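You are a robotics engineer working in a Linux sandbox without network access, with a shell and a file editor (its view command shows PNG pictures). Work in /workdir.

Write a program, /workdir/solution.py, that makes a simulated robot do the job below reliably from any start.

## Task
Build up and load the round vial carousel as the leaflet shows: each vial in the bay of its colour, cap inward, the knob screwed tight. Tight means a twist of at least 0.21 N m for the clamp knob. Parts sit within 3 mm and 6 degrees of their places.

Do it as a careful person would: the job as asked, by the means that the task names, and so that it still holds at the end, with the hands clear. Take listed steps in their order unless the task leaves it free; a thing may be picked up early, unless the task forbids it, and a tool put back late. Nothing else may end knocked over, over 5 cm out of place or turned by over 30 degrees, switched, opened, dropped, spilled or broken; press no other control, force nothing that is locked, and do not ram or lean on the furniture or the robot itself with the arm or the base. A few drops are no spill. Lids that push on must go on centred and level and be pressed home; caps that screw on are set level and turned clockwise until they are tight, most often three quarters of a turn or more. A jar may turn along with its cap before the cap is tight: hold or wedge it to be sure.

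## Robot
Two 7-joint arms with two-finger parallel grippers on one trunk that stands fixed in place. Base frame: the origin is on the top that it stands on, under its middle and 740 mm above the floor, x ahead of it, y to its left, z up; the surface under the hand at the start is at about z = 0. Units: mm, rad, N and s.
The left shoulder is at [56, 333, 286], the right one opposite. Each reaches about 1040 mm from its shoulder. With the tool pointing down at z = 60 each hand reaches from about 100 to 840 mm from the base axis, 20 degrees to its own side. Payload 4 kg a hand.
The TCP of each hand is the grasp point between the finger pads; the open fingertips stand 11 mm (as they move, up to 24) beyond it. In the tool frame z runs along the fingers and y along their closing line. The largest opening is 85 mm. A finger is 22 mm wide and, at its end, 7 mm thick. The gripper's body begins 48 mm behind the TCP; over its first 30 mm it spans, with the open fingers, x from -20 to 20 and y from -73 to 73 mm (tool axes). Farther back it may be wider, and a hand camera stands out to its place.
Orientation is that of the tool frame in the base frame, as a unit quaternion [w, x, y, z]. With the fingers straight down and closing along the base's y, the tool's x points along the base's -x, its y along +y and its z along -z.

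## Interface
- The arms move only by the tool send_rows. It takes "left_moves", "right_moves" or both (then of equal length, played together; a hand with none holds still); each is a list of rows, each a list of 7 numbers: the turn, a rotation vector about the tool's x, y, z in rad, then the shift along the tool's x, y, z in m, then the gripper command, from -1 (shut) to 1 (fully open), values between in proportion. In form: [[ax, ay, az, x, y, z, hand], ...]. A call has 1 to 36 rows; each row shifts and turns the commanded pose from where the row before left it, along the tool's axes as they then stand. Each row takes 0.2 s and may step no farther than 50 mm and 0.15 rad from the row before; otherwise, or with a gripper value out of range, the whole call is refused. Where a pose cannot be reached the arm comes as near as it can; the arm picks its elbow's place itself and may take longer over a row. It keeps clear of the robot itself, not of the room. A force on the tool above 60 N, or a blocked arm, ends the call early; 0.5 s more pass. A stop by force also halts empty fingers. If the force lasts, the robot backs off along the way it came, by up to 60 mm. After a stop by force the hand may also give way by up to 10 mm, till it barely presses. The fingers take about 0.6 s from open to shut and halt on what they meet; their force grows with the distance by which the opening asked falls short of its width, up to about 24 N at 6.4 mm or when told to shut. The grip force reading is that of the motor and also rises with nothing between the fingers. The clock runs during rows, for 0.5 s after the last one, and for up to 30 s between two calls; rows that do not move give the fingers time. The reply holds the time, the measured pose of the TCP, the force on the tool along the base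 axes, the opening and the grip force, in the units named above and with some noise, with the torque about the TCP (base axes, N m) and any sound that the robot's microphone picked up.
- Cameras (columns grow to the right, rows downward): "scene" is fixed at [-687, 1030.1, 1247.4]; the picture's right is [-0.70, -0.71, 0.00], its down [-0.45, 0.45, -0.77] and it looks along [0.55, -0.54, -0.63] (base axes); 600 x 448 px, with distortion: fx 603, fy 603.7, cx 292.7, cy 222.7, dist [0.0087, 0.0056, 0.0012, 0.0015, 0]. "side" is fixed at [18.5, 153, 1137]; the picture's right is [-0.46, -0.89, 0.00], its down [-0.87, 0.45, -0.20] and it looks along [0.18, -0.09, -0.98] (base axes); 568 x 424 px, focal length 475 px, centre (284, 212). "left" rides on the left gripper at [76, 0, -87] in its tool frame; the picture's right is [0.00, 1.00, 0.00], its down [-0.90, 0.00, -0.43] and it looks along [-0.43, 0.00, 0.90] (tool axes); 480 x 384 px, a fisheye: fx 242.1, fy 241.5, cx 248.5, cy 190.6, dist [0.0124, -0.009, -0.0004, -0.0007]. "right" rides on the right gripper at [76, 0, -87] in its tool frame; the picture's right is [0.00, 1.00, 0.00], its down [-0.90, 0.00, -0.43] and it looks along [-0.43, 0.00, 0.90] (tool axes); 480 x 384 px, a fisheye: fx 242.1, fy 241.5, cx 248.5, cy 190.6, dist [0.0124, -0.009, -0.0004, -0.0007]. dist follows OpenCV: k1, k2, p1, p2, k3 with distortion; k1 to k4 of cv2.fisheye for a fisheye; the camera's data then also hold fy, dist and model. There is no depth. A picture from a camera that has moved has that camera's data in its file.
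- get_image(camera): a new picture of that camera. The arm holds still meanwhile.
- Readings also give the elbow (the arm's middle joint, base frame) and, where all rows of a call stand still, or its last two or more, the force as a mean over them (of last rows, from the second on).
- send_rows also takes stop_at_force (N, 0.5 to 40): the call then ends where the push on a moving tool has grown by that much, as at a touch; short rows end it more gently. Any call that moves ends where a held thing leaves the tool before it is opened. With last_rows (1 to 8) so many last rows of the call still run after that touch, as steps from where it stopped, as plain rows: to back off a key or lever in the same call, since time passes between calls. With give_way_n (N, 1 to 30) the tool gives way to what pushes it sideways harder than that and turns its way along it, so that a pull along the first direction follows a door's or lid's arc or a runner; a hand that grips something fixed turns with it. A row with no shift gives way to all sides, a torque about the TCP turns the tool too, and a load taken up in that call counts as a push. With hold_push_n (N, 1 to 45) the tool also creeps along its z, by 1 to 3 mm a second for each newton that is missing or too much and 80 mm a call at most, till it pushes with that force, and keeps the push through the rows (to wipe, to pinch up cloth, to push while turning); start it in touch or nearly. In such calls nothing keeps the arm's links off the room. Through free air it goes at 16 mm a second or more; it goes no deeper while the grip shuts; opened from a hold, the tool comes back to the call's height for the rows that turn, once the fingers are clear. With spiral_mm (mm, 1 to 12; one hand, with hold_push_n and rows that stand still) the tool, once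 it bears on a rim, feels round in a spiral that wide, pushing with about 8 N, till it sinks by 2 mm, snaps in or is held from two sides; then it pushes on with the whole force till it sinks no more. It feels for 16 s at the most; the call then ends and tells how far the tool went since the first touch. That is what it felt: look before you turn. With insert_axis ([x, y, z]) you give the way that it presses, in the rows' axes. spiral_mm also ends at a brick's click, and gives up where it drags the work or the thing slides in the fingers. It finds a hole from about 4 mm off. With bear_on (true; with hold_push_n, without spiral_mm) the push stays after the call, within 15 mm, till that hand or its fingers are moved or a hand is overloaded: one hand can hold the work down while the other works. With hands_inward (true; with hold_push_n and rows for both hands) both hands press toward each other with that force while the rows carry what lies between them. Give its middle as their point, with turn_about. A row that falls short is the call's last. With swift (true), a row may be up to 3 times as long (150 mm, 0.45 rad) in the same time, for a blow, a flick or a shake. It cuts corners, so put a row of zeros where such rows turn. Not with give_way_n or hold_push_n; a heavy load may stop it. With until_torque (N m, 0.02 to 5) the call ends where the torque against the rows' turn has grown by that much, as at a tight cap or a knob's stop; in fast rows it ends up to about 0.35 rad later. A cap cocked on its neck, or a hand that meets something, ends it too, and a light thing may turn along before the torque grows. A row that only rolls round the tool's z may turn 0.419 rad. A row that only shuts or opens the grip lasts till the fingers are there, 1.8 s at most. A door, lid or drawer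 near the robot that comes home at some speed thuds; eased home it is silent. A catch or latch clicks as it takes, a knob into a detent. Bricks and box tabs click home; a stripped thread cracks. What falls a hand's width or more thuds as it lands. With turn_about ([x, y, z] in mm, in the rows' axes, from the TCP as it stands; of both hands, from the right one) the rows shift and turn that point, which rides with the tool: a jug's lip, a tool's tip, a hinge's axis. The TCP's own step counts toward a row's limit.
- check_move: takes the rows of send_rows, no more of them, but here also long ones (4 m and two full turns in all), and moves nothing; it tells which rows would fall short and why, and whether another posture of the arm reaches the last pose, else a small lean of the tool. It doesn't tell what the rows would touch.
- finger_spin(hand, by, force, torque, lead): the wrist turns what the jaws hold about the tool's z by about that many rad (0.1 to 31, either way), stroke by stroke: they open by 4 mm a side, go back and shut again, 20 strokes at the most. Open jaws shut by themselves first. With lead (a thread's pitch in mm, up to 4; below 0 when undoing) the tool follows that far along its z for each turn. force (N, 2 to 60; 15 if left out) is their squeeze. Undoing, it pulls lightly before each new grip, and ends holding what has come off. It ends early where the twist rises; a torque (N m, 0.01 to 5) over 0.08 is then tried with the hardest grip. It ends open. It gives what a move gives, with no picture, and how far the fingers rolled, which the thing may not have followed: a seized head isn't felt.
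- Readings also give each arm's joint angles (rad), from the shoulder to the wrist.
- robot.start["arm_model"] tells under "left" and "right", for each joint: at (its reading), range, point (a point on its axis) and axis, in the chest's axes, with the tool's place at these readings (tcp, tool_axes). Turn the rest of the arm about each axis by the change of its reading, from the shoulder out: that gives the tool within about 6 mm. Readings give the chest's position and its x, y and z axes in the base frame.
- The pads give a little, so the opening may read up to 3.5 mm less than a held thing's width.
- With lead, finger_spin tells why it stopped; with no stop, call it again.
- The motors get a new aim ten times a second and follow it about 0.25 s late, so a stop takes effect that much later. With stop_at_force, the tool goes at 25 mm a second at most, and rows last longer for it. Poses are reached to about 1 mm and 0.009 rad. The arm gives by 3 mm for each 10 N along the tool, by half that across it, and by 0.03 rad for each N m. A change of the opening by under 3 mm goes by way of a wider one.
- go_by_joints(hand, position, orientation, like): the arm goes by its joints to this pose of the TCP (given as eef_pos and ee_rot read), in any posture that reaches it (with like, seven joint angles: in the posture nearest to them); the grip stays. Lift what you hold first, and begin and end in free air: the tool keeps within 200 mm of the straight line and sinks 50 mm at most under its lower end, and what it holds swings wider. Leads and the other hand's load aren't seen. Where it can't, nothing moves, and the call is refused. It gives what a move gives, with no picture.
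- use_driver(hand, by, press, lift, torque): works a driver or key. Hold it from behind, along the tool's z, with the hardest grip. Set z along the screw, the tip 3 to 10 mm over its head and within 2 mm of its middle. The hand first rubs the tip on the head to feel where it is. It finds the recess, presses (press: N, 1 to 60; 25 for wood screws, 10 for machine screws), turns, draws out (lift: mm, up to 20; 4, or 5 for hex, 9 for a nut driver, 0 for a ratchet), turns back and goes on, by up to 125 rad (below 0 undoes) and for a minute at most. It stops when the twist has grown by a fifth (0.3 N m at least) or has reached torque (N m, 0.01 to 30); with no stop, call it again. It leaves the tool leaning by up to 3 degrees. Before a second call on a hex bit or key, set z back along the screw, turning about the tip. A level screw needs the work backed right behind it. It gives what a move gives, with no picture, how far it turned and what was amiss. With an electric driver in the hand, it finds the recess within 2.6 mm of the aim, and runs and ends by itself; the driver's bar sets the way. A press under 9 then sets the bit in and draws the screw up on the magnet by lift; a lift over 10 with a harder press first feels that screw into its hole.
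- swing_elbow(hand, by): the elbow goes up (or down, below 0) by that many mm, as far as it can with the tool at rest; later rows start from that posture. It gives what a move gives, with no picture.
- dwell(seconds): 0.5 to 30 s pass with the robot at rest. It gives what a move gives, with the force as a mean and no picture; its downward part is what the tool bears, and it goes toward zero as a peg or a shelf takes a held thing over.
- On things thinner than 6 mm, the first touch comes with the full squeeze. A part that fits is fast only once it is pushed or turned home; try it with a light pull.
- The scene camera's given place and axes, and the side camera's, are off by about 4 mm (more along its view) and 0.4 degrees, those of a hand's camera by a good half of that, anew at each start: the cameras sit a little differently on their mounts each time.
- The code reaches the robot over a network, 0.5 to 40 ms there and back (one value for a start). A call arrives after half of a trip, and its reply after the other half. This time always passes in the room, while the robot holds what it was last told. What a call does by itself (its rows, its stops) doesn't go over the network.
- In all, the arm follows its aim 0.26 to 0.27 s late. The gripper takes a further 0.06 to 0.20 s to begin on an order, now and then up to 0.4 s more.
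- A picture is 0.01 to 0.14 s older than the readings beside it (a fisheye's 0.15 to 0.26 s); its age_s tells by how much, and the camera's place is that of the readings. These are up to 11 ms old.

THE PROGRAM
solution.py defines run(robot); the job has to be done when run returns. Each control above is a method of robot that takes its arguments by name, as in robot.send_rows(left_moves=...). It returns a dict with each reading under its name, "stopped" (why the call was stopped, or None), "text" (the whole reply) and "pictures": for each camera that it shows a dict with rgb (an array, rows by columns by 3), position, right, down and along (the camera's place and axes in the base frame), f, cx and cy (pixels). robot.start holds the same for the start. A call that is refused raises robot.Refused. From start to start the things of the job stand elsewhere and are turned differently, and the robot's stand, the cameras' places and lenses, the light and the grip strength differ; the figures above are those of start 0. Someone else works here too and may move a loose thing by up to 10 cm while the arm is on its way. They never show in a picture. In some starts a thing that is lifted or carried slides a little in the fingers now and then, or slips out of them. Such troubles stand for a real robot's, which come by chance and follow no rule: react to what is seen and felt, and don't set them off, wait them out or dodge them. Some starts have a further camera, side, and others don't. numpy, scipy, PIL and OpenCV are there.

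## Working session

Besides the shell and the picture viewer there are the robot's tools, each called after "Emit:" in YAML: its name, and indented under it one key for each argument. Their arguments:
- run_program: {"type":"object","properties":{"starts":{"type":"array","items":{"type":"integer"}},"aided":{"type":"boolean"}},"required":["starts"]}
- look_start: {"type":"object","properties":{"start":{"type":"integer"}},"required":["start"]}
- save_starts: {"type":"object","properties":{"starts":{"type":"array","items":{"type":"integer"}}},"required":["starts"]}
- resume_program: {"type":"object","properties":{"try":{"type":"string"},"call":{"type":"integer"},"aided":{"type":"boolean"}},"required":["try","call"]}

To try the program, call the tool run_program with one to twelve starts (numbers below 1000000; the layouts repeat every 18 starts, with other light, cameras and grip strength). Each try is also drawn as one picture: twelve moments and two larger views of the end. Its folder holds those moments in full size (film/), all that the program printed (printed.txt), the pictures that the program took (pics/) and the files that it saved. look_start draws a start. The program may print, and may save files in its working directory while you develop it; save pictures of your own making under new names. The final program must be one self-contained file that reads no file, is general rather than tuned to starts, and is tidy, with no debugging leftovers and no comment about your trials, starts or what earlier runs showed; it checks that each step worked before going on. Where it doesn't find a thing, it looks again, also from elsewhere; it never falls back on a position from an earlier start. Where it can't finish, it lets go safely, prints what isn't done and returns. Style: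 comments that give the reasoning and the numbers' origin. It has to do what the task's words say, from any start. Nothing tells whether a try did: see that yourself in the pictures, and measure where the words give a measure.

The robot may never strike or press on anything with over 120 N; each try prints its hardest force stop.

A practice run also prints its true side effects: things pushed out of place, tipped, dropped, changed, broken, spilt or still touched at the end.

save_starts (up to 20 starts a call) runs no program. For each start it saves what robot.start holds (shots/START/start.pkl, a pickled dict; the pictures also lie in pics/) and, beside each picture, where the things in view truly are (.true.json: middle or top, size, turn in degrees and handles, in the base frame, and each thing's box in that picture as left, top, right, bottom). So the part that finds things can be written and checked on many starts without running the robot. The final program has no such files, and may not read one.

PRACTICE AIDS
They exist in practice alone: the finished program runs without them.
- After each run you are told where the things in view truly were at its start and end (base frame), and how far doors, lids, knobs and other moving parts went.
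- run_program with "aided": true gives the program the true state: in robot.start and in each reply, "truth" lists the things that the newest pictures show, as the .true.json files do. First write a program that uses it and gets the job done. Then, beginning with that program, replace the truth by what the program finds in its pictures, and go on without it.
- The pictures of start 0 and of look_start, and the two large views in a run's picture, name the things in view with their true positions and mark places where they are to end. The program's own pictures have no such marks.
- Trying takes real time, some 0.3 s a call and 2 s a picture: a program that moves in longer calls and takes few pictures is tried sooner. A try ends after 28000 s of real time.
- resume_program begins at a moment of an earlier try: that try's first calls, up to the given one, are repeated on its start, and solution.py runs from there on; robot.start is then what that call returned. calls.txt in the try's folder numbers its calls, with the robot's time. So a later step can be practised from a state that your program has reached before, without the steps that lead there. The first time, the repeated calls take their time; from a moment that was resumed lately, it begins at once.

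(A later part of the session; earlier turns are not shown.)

View /workdir/tmp/a.png

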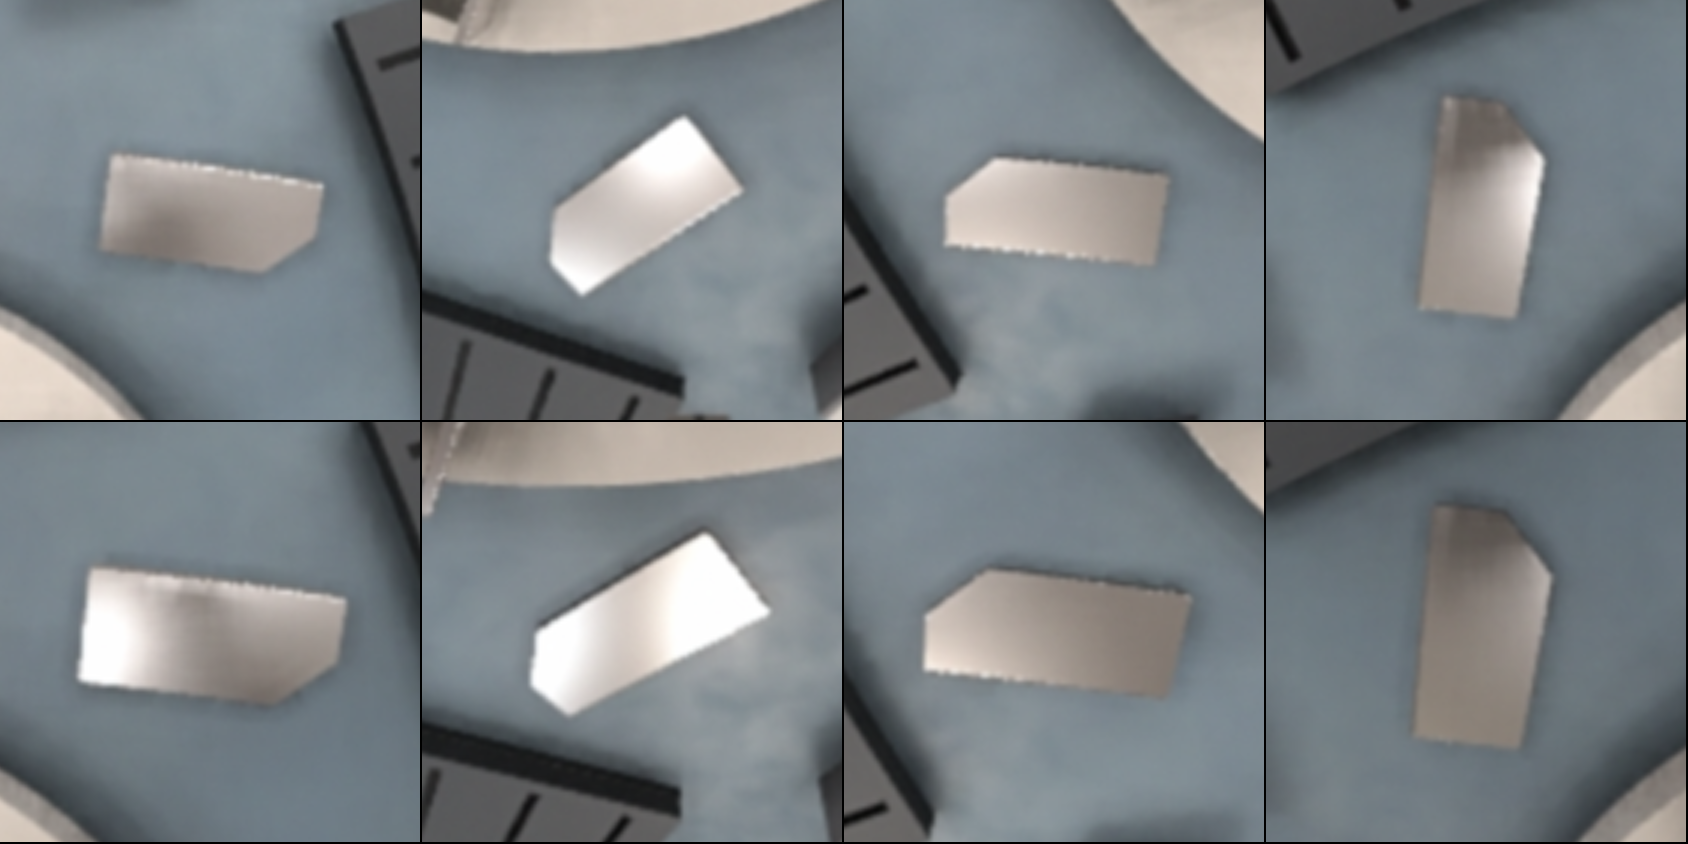

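```bash
cd /workdir; cat t56.py; ls; ls runs 2>/dev/null | tail -5
```

```text
# rebuild the survey of any run from its pictures
from lab import *
from multiprocessing import Pool
def rebuilt(d):
    f='/workdir/tmp/sv_'+os.path.basename(d)+'.pkl'
    P=[p for p in sorted(glob.glob(d+'/pics/*.png'),key=lambda p:int(os.path.basename(p).split('_')[0])) if not os.path.basename(p).startswith('000')]
    sides=[os.path.basename(p)[:-4].split('_')[1] for p in P]; k=sides.index('left')
    V={'right':[loadview(p) for p in P[:k]],'left':[loadview(p) for p,s in list(zip(P,sides))[k:k+7] if s=='left']}
    if not os.path.exists(f):
        start={}
        for p in glob.glob(d+'/pics/000_*.png'):
            j=json.load(open(p[:-4]+'.json')); j['rgb']=cv2.imread(p)[:,:,::-1].copy(); start[p]=j
        S=[View(j) for j in start.values()]; disc=guess_disc(S); C={}
        for side in ('right','left'):
            m,disc=calibrate(V[side],disc); C[side]=m
        for v in S: v.table=table_shade([v],disc)
        pickle.dump((C,disc,furniture(S)),open(f,'wb'))
    C,disc,fur=pickle.load(open(f,'rb'))
    for side in V:
        for v in V[side]: v.pose=v.given@C[side]; v.side=side
        t=table_shade(V[side],disc)
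        for v in V[side]: v.table=t
    return V['right']+V['left'],disc,fur,P,C
if __name__=='__main__':
    ims=[]
    for s,xy,yaw in ((3006,(225,-222),-114),(3011,(289,-228),-82)):
        V,disc,fur,P,C=rebuilt(f'/workdir/runs/030_start{s}'); kind=VIALS['pink']; print(s,pz(disc),V[0].table,V[-1].table,'want',kind.shade,kind.leeway)
        pose=flat(*xy,np.radians(yaw),12); marks=carry(pose,np.array(kind.patch,float))
        for v in V:
            if v.sees(marks).all(): print(v.side,v.worth(marks).mean().round(3),v.shade(marks).mean(0)); ims+=[crop(v,(*xy,27),60,3)]*(v.worth(marks).mean()>0.02)
        for fl in (0,PI):
            p,r=locate(kind,pose@turn('z',fl),V,6,0.1); print(pz(p),r)
    save('a',mont(ims,4))
__pycache__
bench.py
build.sh
cal0.py
cal1.py
cal2.py
dev.py
drops.py
e1.py
e10.py
e11.py
e12.py
e13.py
e14.py
e15.py
e16.py
e17.py
e18.py
e19.py
e2.py
e20.py
e21.py
e3.py
e4.py
e5.py
e6.py
e7.py
e8.py
e9.py
ed.py
endt.py
endv.py
lab.py
lg.sh
low.py
meas.py
mkres.py
mock.py
pics
prog
runs
shots
solution.py
src
start0
t1.py
t10.py
t11.py
t12.py
t13.py
t14.py
t15.py
t16.py
t2.py
t20.py
t21.py
t22.py
t23.py
t24.py
t25.py
t26.py
t27.py
t28.py
t29.py
t3.py
t30.py
t31.py
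t32.py
t33.py
t34.py
t35.py
t36.py
t37.py
t38.py
t39.py
t4.py
t40.py
t41.py
t42.py
t43.py
t44.py
t45.py
t46.py
t47.py
t48.py
t49.py
t5.py
t50.py
t51.py
t52.py
t53.py
t54.py
t55.py
t56.py
t6.py
t7.py
t8.py
t9.py
t_dbg.py
t_disc.py
t_ik.py
t_mock.py
t_park.py
tmp
truth.py
v.py
030_start3008
030_start3009
030_start3010
030_start3011
030_start3012
```

```bash
cd /workdir; wc -l prog/*; cat prog/f_table.py
```

```text
   179 prog/a_geometry.py
   125 prog/b_robot.py
   237 prog/c_vision.py
   297 prog/d_kit.py
   221 prog/e_arm.py
   192 prog/f_table.py
   160 prog/f_xfallen.py
   341 prog/g_cell.py
   249 prog/h_plan.py
   391 prog/i_job.py
  2392 total
# ---------------------------------------------------------------------------------------------
# What stands on the table
# ---------------------------------------------------------------------------------------------

class Plan:
    """A level grid over part of the table, for looking at pictures from straight above."""

    def __init__(self, x, y, step):
        self.corner, self.step = np.array([x[0], y[0]], float), step
        self.xy = np.stack(np.meshgrid(np.arange(*x, step), np.arange(*y, step), indexing="ij"), -1)

    def at(self, z):
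        return np.dstack([self.xy, np.full(self.xy.shape[:2], z)])

    def place(self, index):
        return self.corner + self.step * np.array(np.unravel_index(index, self.xy.shape[:2]))


def guess_disc(views):
    """The disc's rough pose from its four patches of colour, or None.

    Each bay is 60 mm square, 91 mm from the middle and about 80 % colour. The vials and the
    leaflet's drawings have the same colours but are much smaller.
    """
    plan = Plan((0, 750), (-700, 900), 3.0)
    top, patches = plan.at(DISC_TOP), []
    tints = np.array([view.shade(top)[..., :2] * view.sees(top)[..., None] for view in views])
    for tint in COLOURS.values():  # the nearest two colours are 0.42 apart
        match = np.clip((0.32 - length(tints - tint).min(0)) / 0.12, 0, 1)
        patches.append(cv2.blur(match.astype(np.float32), (19, 19)))
    best, pose = 1.0, None  # more than one whole bay has to be seen
    for yaw in np.arange(0, 2 * PI, PI / 45):
        offsets = [91 / plan.step * (turn("z", yaw) @ bay)[:2, 0] for bay in BAYS.values()]
        score = sum(cv2.warpAffine(patch, np.float32([[1, 0, -y], [0, 1, -x]]), patch.shape[::-1])
                    for patch, (x, y) in zip(patches, offsets))
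        if score.max() > best:
            best, pose = score.max(), flat(*plan.place(score.argmax()), yaw)
    return pose


def calibrate(views, disc):
    """How a hand's camera truly sits, and where that arm then finds the disc.

    A wrong mount shifts the disc differently in each view as the hand turns, so views from
    several sides tell the two apart. The mount is known to about 2.5 mm and 0.005 rad.
    """
    found = []
    for view in views:
        pose, _ = search(DISC_EDGES, disc, [view], 14, 1.5, np.arange(-3, 4) * 0.012)
        pose, share, count = refine(DISC_STRIPS, pose, [view], slack=(3, 3, 3, 0, 0, 0.1))
        if share > 0.6 and count > 60:
            found.append((view, visible(DISC_STRIPS, pose, view), pose))
    if len(found) < 2:
        raise Trouble("the disc is in too few pictures")
    matches = [match(rows, pose, view, 1.25) for view, rows, pose in found]
    scale = np.array([2.5, 2.5, 2.5, 0.005, 0.005, 0.005, 3.0, 3.0, 0.02])

    def unpack(change):
        values = change * scale
        return twist(values[:6]), shift(*values[6:8]) @ disc @ turn("z", values[8])

    def misfits(change):
        mount, pose = unpack(change)
        for view in views:
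            view.pose = view.given @ mount
        return np.concatenate([misfit(m, pose, view) for m, (view, _, _) in zip(matches, found)]
                              + [0.8 * change[:6], 0.1 * change[6:]])

    change = least_squares(misfits, np.zeros(9), loss="soft_l1", f_scale=0.3).x
    misfits(change)
    matches = [match(rows, unpack(change)[1], view, 1.25) for view, rows, _ in found]
    change = least_squares(misfits, change, loss="cauchy", f_scale=0.4).x
    misfits(change)
    return unpack(change)


def table_shade(views, middle):
    """The bare table's shade in one camera's pictures, taken on a ring wider than the disc.
    A cast can make grey things, such as the arms, as blue as the table is in white light. But the
    table is always the bluer of the two, by 0.27, and at least a tenth of the ring shows it."""
    ring = carry(middle, np.array([(*p, 0) for r in (165, 190, 230) for p in circle(r, 90)]))
    solids = moved(middle, [DISC_SOLID])
    shades = np.vstack([sample(v.shades, v.project(ring))[v.sees(ring, solids)] for v in views])
    shades = shades[length(shades[:, :2] - TABLE_BLUE) < 0.2]
    if not len(shades):
        return np.r_[TABLE_BLUE, 4.8]
    blue = shades[:, 1] - shades[:, 0]
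    return np.median(shades[blue > np.percentile(blue, 90) - 0.08], 0)


def bare(views, places):
    """At which places some view shows the table itself, be it in shadow."""
    found = np.zeros(places.shape[:-1], bool)
    for view in views:
        shade = view.shade(places)
        found |= view.sees(places) & (length(shade[..., :2]) < 0.05) & (np.abs(shade[..., 2] + 0.15) < 0.55)
    return found


def propose(kind, views, plan, count, solids):
    """The most likely poses, outside the solids, of a thing that stands as it is laid out.

    All views are laid over the plan at the height of its top face. Edges that truly lie at that
    height fall on the same place from every view, and all others smear. The face's outline and
    its shade are then tried at every place and turn.
    """
    level = kind.patch[0][2]
    top = plan.at(kind.base + level)
    layers, total = 0.0, 0.003  # this much worth is a view from about 700 mm
    for view in views:
        seen = cv2.erode(view.sees(top[::4, ::4], margin=3).astype(np.float32), None)
        worth = (view.worth(top) * cv2.resize(seen, top.shape[1::-1]))[..., None]
        edges = edge_field(sample(view.image, view.project(top)), 0.6)[..., :2]
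        layers, total = layers + worth * np.dstack([edges, view.shade(top)]), total + worth
    layers = layers / total
    layers = np.dstack([layers[..., :2], kind.likeness(layers[..., 2:])]).astype(np.float32)

    outline = kind.edges[(np.abs(kind.edges[:, 2] - level) < 2.5) & (np.abs(kind.edges[:, 5]) < 0.6)]
    reach = length(outline[:, :2]).max()
    half, sector = int(reach / plan.step) + 2, 2 * PI / kind.ways
    yaws = np.linspace(0, sector, math.ceil(sector * reach / 1.5 / plan.step), endpoint=False)
    best, best_yaw = np.zeros(top.shape[:2], np.float32), np.zeros(top.shape[:2])
    for yaw in yaws:
        rows, patch = placed(turn("z", yaw), outline), carry(turn("z", yaw), np.array(kind.patch, float))
        angle = 2 * np.arctan2(rows[:, 4], -rows[:, 3])
        terms = ((rows, np.cos(angle)), (rows, np.sin(angle)), (patch, 0.6))
        score = 0.0
        for k, (places, weights) in enumerate(terms):
            kernel = np.zeros((2 * half + 1, 2 * half + 1), np.float32)
            np.add.at(kernel, tuple(np.round(places[:, :2].T / plan.step).astype(int) + half), weights)
            score = score + cv2.filter2D(layers[..., k], -1, kernel / len(places), borderType=0)
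        best_yaw[score > best] = yaw
        best = np.maximum(best, score)
    poses = []
    while len(poses) < count and best.max() > 0.4:
        peak = best.argmax()
        pose = flat(*plan.place(peak), best_yaw.flat[peak], kind.base)
        best[length(plan.xy - plan.place(peak)) < 22] = 0
        if not solids or distance_to(solids, pose[:3, 3] + (0, 0, 5)) > 0:
            poses.append(pose)
    return poses


def locate(kind, pose, views, span, swing, solids=(), slack=ON_TABLE, axes=np.eye(4)):
    """Fit a thing that is within `span` mm and `swing` rad of the pose. Gives its pose, and a
    rating: about 0.6 for the thing itself, and under 0.35 for anything else."""
    upright = pose[2, 2] > 0.95
    marks = np.array(kind.patch, float) if upright else kind.core

    def worths():
        places = carry(pose, marks)
        return np.array([view.worth(places) * view.sees(places, solids) for view in views]) + 1e-9

    worth = worths().mean(1)
    views = [views[k] for k in np.argsort(-worth)[:4] if worth[k] > 0.02 * worth.max()]
    step = max(1.0, span / 8)
    steps = round(swing * length(kind.edges[:, :2]).max() / step / 1.5)
    yaws = np.linspace(-swing, swing, 2 * steps + 1) if steps else [0.0]
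    pose, strength = search(kind.edges, pose, views, span, step, yaws, solids, axes)
    pose, share, _ = refine(kind.edges, pose, views, solids, slack, axes)
    shades = [view.shade(carry(pose, marks)) for view in views]
    shade = np.average(shades, (0, 1), worths()[..., None] * np.ones(3))
    return pose, (strength + share) / 2 * kind.likeness(shade, upright)


SURE = 0.38  # the least rating that counts as found


def find(kind, views, plan, solids):
    """The poses of the things of a kind that stand as they are laid out, outside the solids."""
    fits = [locate(kind, pose @ turn("z", flip), views, 2 * plan.step + 2, 0.2 / plan.step, solids)
            for pose in propose(kind, views, plan, kind.count + 3, solids)
            for flip in ((0, PI) if kind.ways == 1 else (0,))]
    poses = []
    for pose, rating in sorted(fits, key=lambda fit: -fit[1]):
        if rating > SURE and all(apart(pose, other) > 15 for other in poses):
            poses.append(pose)
    return poses[:kind.count]


def furniture(views):
    """The table top and what stands round it, placed by the table's far and left edges: a wall
    runs along the far one, and lockers 330 mm deep stand 100 mm from the left one."""
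    plan = Plan((-100, 1100), (-700, 1200), 5.0)
    top = cv2.morphologyEx(bare(views, plan.at(0)).astype(np.uint8), cv2.MORPH_OPEN, np.ones((3, 3)))
    far = plan.xy[top.sum(1) > 15, 0, 0].max(initial=0)
    left = plan.xy[0, top.sum(0) > 15, 1].max(initial=0)
    every = (-3000, 3000)
    return (far, left), [box(every, every, (-100, 0)), box((far + 3, 3000), every, (0, 3000)),
                         box((far - 325, 3000), (left + 85, 3000), (0, 3000))]
```

```bash
cd /workdir; cat prog/g_cell.py
```

```text
# ---------------------------------------------------------------------------------------------
# The two arms over the table: looking round and getting about
# ---------------------------------------------------------------------------------------------

# What each hand looks at first: (ahead of the disc, to the hand's own side of it), from how far,
# and which way the camera faces. The three views of the disc from three sides calibrate it.
SURVEY = [((0, 0), 240, 0), ((170, 200), 330, 0), ((60, 270), 330, PI / 2), ((0, 0), 240, PI / 2),
          ((-200, 100), 330, PI), ((-200, 330), 330, PI), ((0, 0), 240, PI)]
ALL_ROUND = np.arange(12) * PI / 6
SEATED = (1.5, 1.5, 1.5, 0.03, 0.03, 0.03)  # how far a part in its seat may seem to be off


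class Cell:
    """The robot and what it knows of the table."""

    def __init__(self, robot):
        readings = dict(robot.start)
        self.start_pictures = readings["pictures"]
        self.arms = [Arm(robot, side, readings) for side in ("right", "left")]
        self.disc, self.corner, self.border = None, None, None
        self.steps = leaflet_steps()
        self.fixed, self.things, self.views = list(MAST), [], []
        self.cradle = []  # the vials' places in it
        self.misses = []  # where fallen parts seemed to be, but could not be taken

    def other(self, arm):
        return self.arms[1 - self.arms.index(arm)]

    def loose(self, kind):
        return [thing for thing in self.things if thing.kind is kind and not thing.seat]

    def open_seats(self):
        return [seat for step in self.steps for seat in step if all(thing.seat is not seat for thing in self.things)]

    def due(self):
        """The open seats of the first step that isn't done."""
        seats = self.open_seats()
        return next(([seat for seat in seats if seat in step] for step in self.steps if set(step) & set(seats)), [])

    def missing(self):
        return [kind for kind in PARTS if sum(thing.kind is kind for thing in self.things) < kind.count]

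    def is_new(self, part):
        return all(length(part.middle - thing.middle) > 6 for thing in self.things if thing.kind is part.kind)

    def solids(self, but=None):
        """Everything but the arms, what they hold, and one more thing."""
        absent = [but] + [arm.load for arm in self.arms]
        return (self.fixed + ([] if self.disc is None else moved(self.disc, [DISC_SOLID, POST_SOLID]))
                + [solid for pose in self.cradle for solid in moved(pose, [CRADLE_SOLID])]
                + [solid for thing in self.things if thing not in absent for solid in thing.solids()])

    def set_disc(self, pose):
        self.disc = pose
        for thing in self.things:
            if thing.seat:
                thing.pose = pose @ thing.seat.pose

    def go(self, arm, joints, solids=()):
        other = self.other(arm)
        way = joints is not None and arm.route(joints, self.solids() + other.solids(other.joints) + list(solids))
        if not way:
            raise Trouble(f"the {arm.side} arm has no free way")
        for stop in way:
            arm.swing(stop)

    def park(self, arm):
        if not arm.is_parked:
            self.go(arm, arm.parked)

    def look_at(self, arm, point, distance, yaws, lean=0.0):
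        """A view of a point from about straight above, or None if this arm can't get one."""
        other = self.other(arm)
        solids, postures = self.solids() + other.solids(other.parked), []
        for pitch, yaw in product((0, 0.3, -0.3, 0.6), yaws):
            hand = pointing(yaw, lean + pitch)
            eye = point - distance * hand[:3, :3] @ (-0.2, 0, 0.98)  # this keeps the fingers out of sight
            joints = posture(arm.side, shift(*eye) @ hand @ shift(*-CAMERA_AT))
            if (joints is not None and arm.clearance(joints, solids, arm.width)[0] > 20
                    and not hidden(MAST + column_of(arm.side), point[None], eye, 10)[0]):
                postures.append((8 * abs(pitch) + length(joints - arm.joints), joints))
        for _, joints in sorted(postures, key=first_of)[:3]:
            with attempt():
                self.park(other)
                self.go(arm, joints)
                return arm.look()
        return None

    def plan_round(self, middle, reach, step=2.0):
        """A plan of the table within reach of a point."""
        high = np.minimum(middle[:2] + reach, self.corner)
        return Plan((max(middle[0] - reach, 0), high[0]), (middle[1] - reach, high[1]), step)

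    def orient(self, pictures):
        """Find the furniture and the disc in pictures from afar."""
        views = [View(picture) for picture in pictures.values()]
        self.disc = guess_disc(views)
        for view in views:  # without the disc, the middle of the arms' reach will do
            view.table = table_shade([view], shift(350) if self.disc is None else self.disc)
        self.corner, solids = furniture(views)
        self.fixed, self.views = MAST + solids, []

    def cover(self, low, high):
        """What may stand where the table hasn't been searched: things 85 mm high to the right of
        y = `low`, and a leaflet along its back to the right of y = `high`."""
        slope = shift(self.corner[0] - 230) @ turn("y", 0.6)
        return [box((-3000, 3000), (-3000, low), (0, 85)), box((0, 200), (-3000, high), (0, 325), frame=slope)]

    def survey(self, aside):
        """Look over the whole work place with both hands, turned by `aside`; calibrate their
        cameras, and find the leaflet, which they have to keep clear of."""
        known = self.fixed
        self.fixed = known + self.cover(3000, 3000)
        if self.disc is None:
            raise Trouble("the disc is nowhere to be seen")
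        for arm in self.arms:
            side = MIRROR[arm.side]
            views = [self.look_at(arm, self.disc[:3, 3] + (x, side * y, 0), distance,
                                  side * yaw + aside + np.array([0, -0.4, 0.4])) for (x, y), distance, yaw in SURVEY]
            views = [view for view in views if view]
            arm.mount, self.disc = calibrate(views, self.disc)
            arm.table = table_shade(views, self.disc)
            for view in views:
                view.table = arm.table
            self.views += views
        # Another kit's place begins past a tape, 385 mm to the disc's right. The arms keep off it,
        # but for the strip into which a part may be moved, and its leaflet begins 95 mm past the tape.
        self.border = self.disc[1, 3] - 385
        known = known + self.cover(self.border - 175, self.border - 95)
        leaflets = find(LEAFLET, self.views, self.plan_round(self.disc[:3, 3], 480, 4.0),
                        known + moved(self.disc, [DISC_SOLID, POST_SOLID]))
        if not leaflets:
            raise Trouble("the leaflet was not found")
        self.fixed, self.things = known, [Thing(LEAFLET, leaflets[0])]

    def get_bearings(self):
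        """Make out the work place. If that fails, begin again with the arms out of the fixed
        cameras' way, and with the hands looking from other sides."""
        pictures = self.start_pictures
        for aside in (0, 0.3, -0.3):
            with attempt():
                self.orient(pictures)
                self.survey(aside)
                return
            for arm in self.arms:
                self.park(arm)
            pictures = {name: self.arms[0].call("get_image", camera=name)["pictures"][name] for name in pictures}
        raise Trouble("the work place could not be made out")

    def add(self, kind, views, plan):
        things = [Thing(kind, pose) for pose in find(kind, views, plan, self.solids())]
        self.things += things
        return things

    def add_rack(self, views, plan):
        """The rack, and the fins that stand in its slots, each whichever way round it is."""
        for rack in self.add(RACK, views, plan):
            for slot in RACK_SLOTS:
                fits = [locate(FIN, rack.pose @ slot @ way, views, 3, 0, rack.solids()) for way in RACK.likes]
                pose, rating = max(fits, key=lambda fit: fit[1])
                if rating > SURE and FIN in self.missing() and self.is_new(Thing(FIN, pose)):
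                    self.things.append(Thing(FIN, pose))

    def take_stock(self):
        """Find everything in the survey's views, the large and the distinct things first."""
        coarse, fine = (self.plan_round(self.disc[:3, 3], 480, step) for step in (4.0, 2.0))
        self.add_rack(self.views, coarse)
        self.cradle = [vial.pose for kind in VIALS.values() for vial in self.add(kind, self.views, fine)]
        for kind in (SPIDER, COLLAR, STOP, KNOB):
            self.add(kind, self.views, fine)
        self.look_again([])

    def views_of(self, point, distance=240):
        """Slanting views of a place from up to four sides, by whichever arm can get them."""
        views = []
        for arm in sorted(self.arms, key=lambda arm: length(shoulder_of(arm.side) - point) + 100 * arm.is_parked):
            for yaw in np.arange(4) * PI / 2:
                view = self.look_at(arm, point, distance, yaw + np.array([0, 0.4, -0.4]), lean=0.2)
                views += [view] if view else []
            if len(views) > 2:
                break
        return views

    def masks(self, views, but=None):
        """For each view, where it shows no edge of what is known. The rack's many lines are first
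        fitted to these very views, since they are masked only to within a pixel or two."""
        things = [thing for thing in self.things if thing is not but]
        solids = [solid for thing in things for solid in thing.solids()]
        known = [placed(self.disc, np.r_[DISC_EDGES, DISC_LINES])]
        for thing in things:
            rows, pose = thing.kind.edges, thing.pose
            if thing.kind is RACK:
                rows, pose = np.r_[rows, RACK_LINES], refine(rows, pose, views, solids, reach=4.0)[0]
            known.append(placed(pose, rows))
        return [freshness(view, np.vstack(known), solids) for view in views]

    def plausibility(self, part, solids):
        """How much a match counts for where it is. Past the border, what was there at the outset is
        the other kit's. A part rests on something, though not on the leaflet's steep face, but is
        not sunk in it, unless that is the post; and it was upright when it was last seen."""
        under = carry(part.pose, part.kind.core) * (1, 1, 0)
        sunk = part.lowest < -4 or distance_to(solids, part.middle) < -1 and length(under - self.disc[:3, 3]).min() > 30
        if sunk or not self.is_new(part) or part.middle[1] < self.border and bare(self.views, under).mean() < 0.5:
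            return 0.0
        ground = [solid for solid in solids if solid[0][2, 2] > 0.99]
        afloat = distance_to(ground, carry(part.pose, part.kind.edges[:, :3])).min()
        return np.interp(afloat, (2, 3, 10), (1, 0.8, 0.6)) * (1.05 if part.pose[2, 2] > 0.95 else 1.0)

    def spot(self, kind, views, place, likely):
        """The rating and the pose of the best match for a part near a place, however it lies.
        The `likely` poses are always tried, and so are slots and seats, which count for more."""
        plan, masks, solids = self.plan_round(place, 130, 1.5), self.masks(views), self.solids()

        def fit(guess, weight=1.0):
            rating, pose = fit_fallen(kind, guess, views, masks, solids)
            return weight * rating * self.plausibility(Thing(kind, pose), solids), pose

        homes = [self.disc @ seat.pose for seat in self.open_seats() if seat.kind is kind]
        homes += [rack.pose @ slot @ way for rack in self.loose(RACK) for slot in RACK_SLOTS
                  for way in RACK.likes if kind is FIN]
        guesses = likely + propose_fallen(kind, evidence(kind, views, masks, plan, solids), plan, 18)
        fits = [fit(pose, 1.2) for pose in homes if apart(pose, shift(*place)) < 160]
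        fits += [fit(pose) for pose in guesses if apart(pose, shift(*place)) < 200]
        # A long part's outline changes little when it is shifted along its length or turned over.
        for changes in ([shift(x) for x in (-15, -10, -5, 5, 10, 15)], kind.flips * (kind.ways == 1)):
            best = max(fits, key=first_of)[1]
            fits += [fit(best @ change) for change in changes]
        return max(fits, key=first_of)

    def look_round(self, place, likely):
        """Look for the missing parts at one place, and a second time right at any that seems to be
        there. Gives what it found, as (rating, part)."""
        views, matches = self.views_of(place), []
        if len(views) < 2:
            return []
        if length(place - self.disc[:3, 3]) < 220:
            self.see_disc(views)
        if FIN in self.missing() and not self.loose(RACK):
            self.add_rack(views, self.plan_round(place, 260, 4.0))
        for kind in self.missing():
            rating, pose = self.spot(kind, views, place, likely.get(kind, []))
            if rating > 0.85 * LIKELY:
                middle = Thing(kind, pose).middle
                close = self.views_of(middle, 200) or views
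                rating, pose = self.spot(kind, close, middle, [pose])
                if sum(length(miss - Thing(kind, pose).middle) < 12 for miss in self.misses) == 3:
                    rating = min(rating, FOUND - 0.01)  # it may be a look-alike; try everywhere else first
                matches.append((rating, Thing(kind, right_way_up(kind, pose, close), fallen=True)))
        return matches

    def accept(self, matches, least):
        """Take the best matches for the missing parts. A part may also have fallen right into a
        seat that is due; only the knob is then not done."""
        for rating, part in sorted(matches, key=first_of, reverse=True):
            if rating > least and part.kind in self.missing() and self.is_new(part):
                self.things.append(part)
                for seat in self.due():
                    if seat.kind is part.kind is not KNOB and part.sits_at(self.disc @ seat.pose):
                        part.seat, part.fallen, part.pose = seat, False, self.disc @ seat.pose

    def forget(self, part, with_holder):
        """Forget a part, and perhaps its holder with all that is in it. Gives where that holder was."""
        self.things.remove(part)
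        self.misses += [part.middle] * part.fallen
        if not with_holder or part.fallen or part.kind is not FIN:
            return []
        racks = self.loose(RACK)
        self.things = [t for t in self.things if t.kind not in (FIN, RACK) or t.seat or t.fallen]
        return [rack.middle for rack in racks]

    def in_its_seat(self, part, views):
        """Whether the views show a part in its seat rather than turned round, or with either end or
        both left on its slot's rim. An empty seat shows up to 0.18 of the outline, a full one about
        0.6. Of a part in a slot only the top tells, and a fin may lean there by 4 degrees."""
        kind, masks, solids = part.kind, self.masks(views, part), self.solids(part)
        shape, slack, wrong = kind, SEATED, [kind.flips[2]] if kind.ways == 1 else []
        if kind in (FIN, STOP):
            half, rise = kind.solids[0][1][0], DISC_TOP - POCKET_FLOOR
            shape, slack = replace(kind, edges=kind.edges[kind.edges[:, 2] > 19]), (1, 1, 0, 0, 0, 0)
            wrong += [shift(z=rise)] + [shift(z=rise / 2) @ turn("y", way * rise / 2 / half) for way in (1, -1)]

        def share(pose):
            leaning = pose @ turn("x", np.array([0, 0.07, -0.07] if kind is FIN else [0]))
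            fits = [refine(shape.edges, guess, views, solids, slack)[0] for guess in leaning]
            return max(outline_share(shape, fit, views, masks, solids) for fit in fits)

        return share(part.pose) > max([0.22] + [share(part.pose @ change) for change in wrong])

    def inspect(self, seats):
        """Look at the disc from all sides, and make sure that the parts sit in these seats. A part in
        doubt is looked for anew; if it is nowhere else, it is where it was felt to go."""
        views = self.views_of(self.disc[:3, 3])
        if not self.see_disc(views):
            views = self.find_disc()
        doubtful = [part for part in self.things if part.seat in seats and not self.in_its_seat(part, views)]
        for part in doubtful:
            print(f"The {part.seat.name} is not clearly in its seat.")
            self.things.remove(part)
            self.look_again([part.middle], least=FOUND)
            if part.kind in self.missing():
                self.things.append(part)

    def look_again(self, places, likely=None, least=LIKELY):
        """Look for the missing parts, first at the given places and then all over the work place.
        `likely` gives, for a kind, the poses that its part may have. A match that is not sure, but
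        rates over `least`, is taken only when there is no better one anywhere.
        Tells whether anything was found."""
        everywhere = [self.disc[:3, 3] + (x, y, 0) for x in (0, -190, 170) for y in (100, -100, 290, -290)]
        everywhere.sort(key=lambda place: length(place - places[0]) if places else 0)
        matches, known = [], len(self.things)
        for place in places + everywhere:
            if self.missing():
                matches += self.look_round(place * (1, 1, 0), likely or {})
                self.accept(matches, FOUND)
        self.accept(matches, least)
        return len(self.things) > known

    def see_disc(self, views, span=5.0):
        """The disc is loose, and any push may shift or turn it; so it is measured again and again."""
        solids = [solid for thing in self.things if thing.seat for solid in thing.solids()]
        solids += [solid for arm in self.arms if arm.load
                   for solid in moved(arm.tool @ arm.held, arm.load.kind.solids)]
        yaws = np.linspace(-span, span, 11) / 100
        pose, _ = search(DISC_EDGES, self.disc, views, span, span / 5, yaws, solids)
        # The arm's own height is off by up to 1 mm, which must not pass for a shift of the disc.
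        pose, share, count = refine(DISC_EDGES, pose, views, solids, slack=(3, 3, 0.7, 0, 0, 0.1))
        if share > 0.5 and count > 40:
            self.set_disc(flat(*pose[:2, 3], yaw_of(pose)))
        return share > 0.5 and count > 40

    def find_disc(self):
        """Find the disc wherever it has been moved to. Gives the views that show it."""
        views = self.views_of(self.disc[:3, 3], 330)
        guess = guess_disc(views) if views else None
        if guess is not None:
            self.disc = guess
        if guess is None or not (self.see_disc(views, 12.0) and self.see_disc(views)):
            raise Trouble("the disc was not found again")
        return views
```

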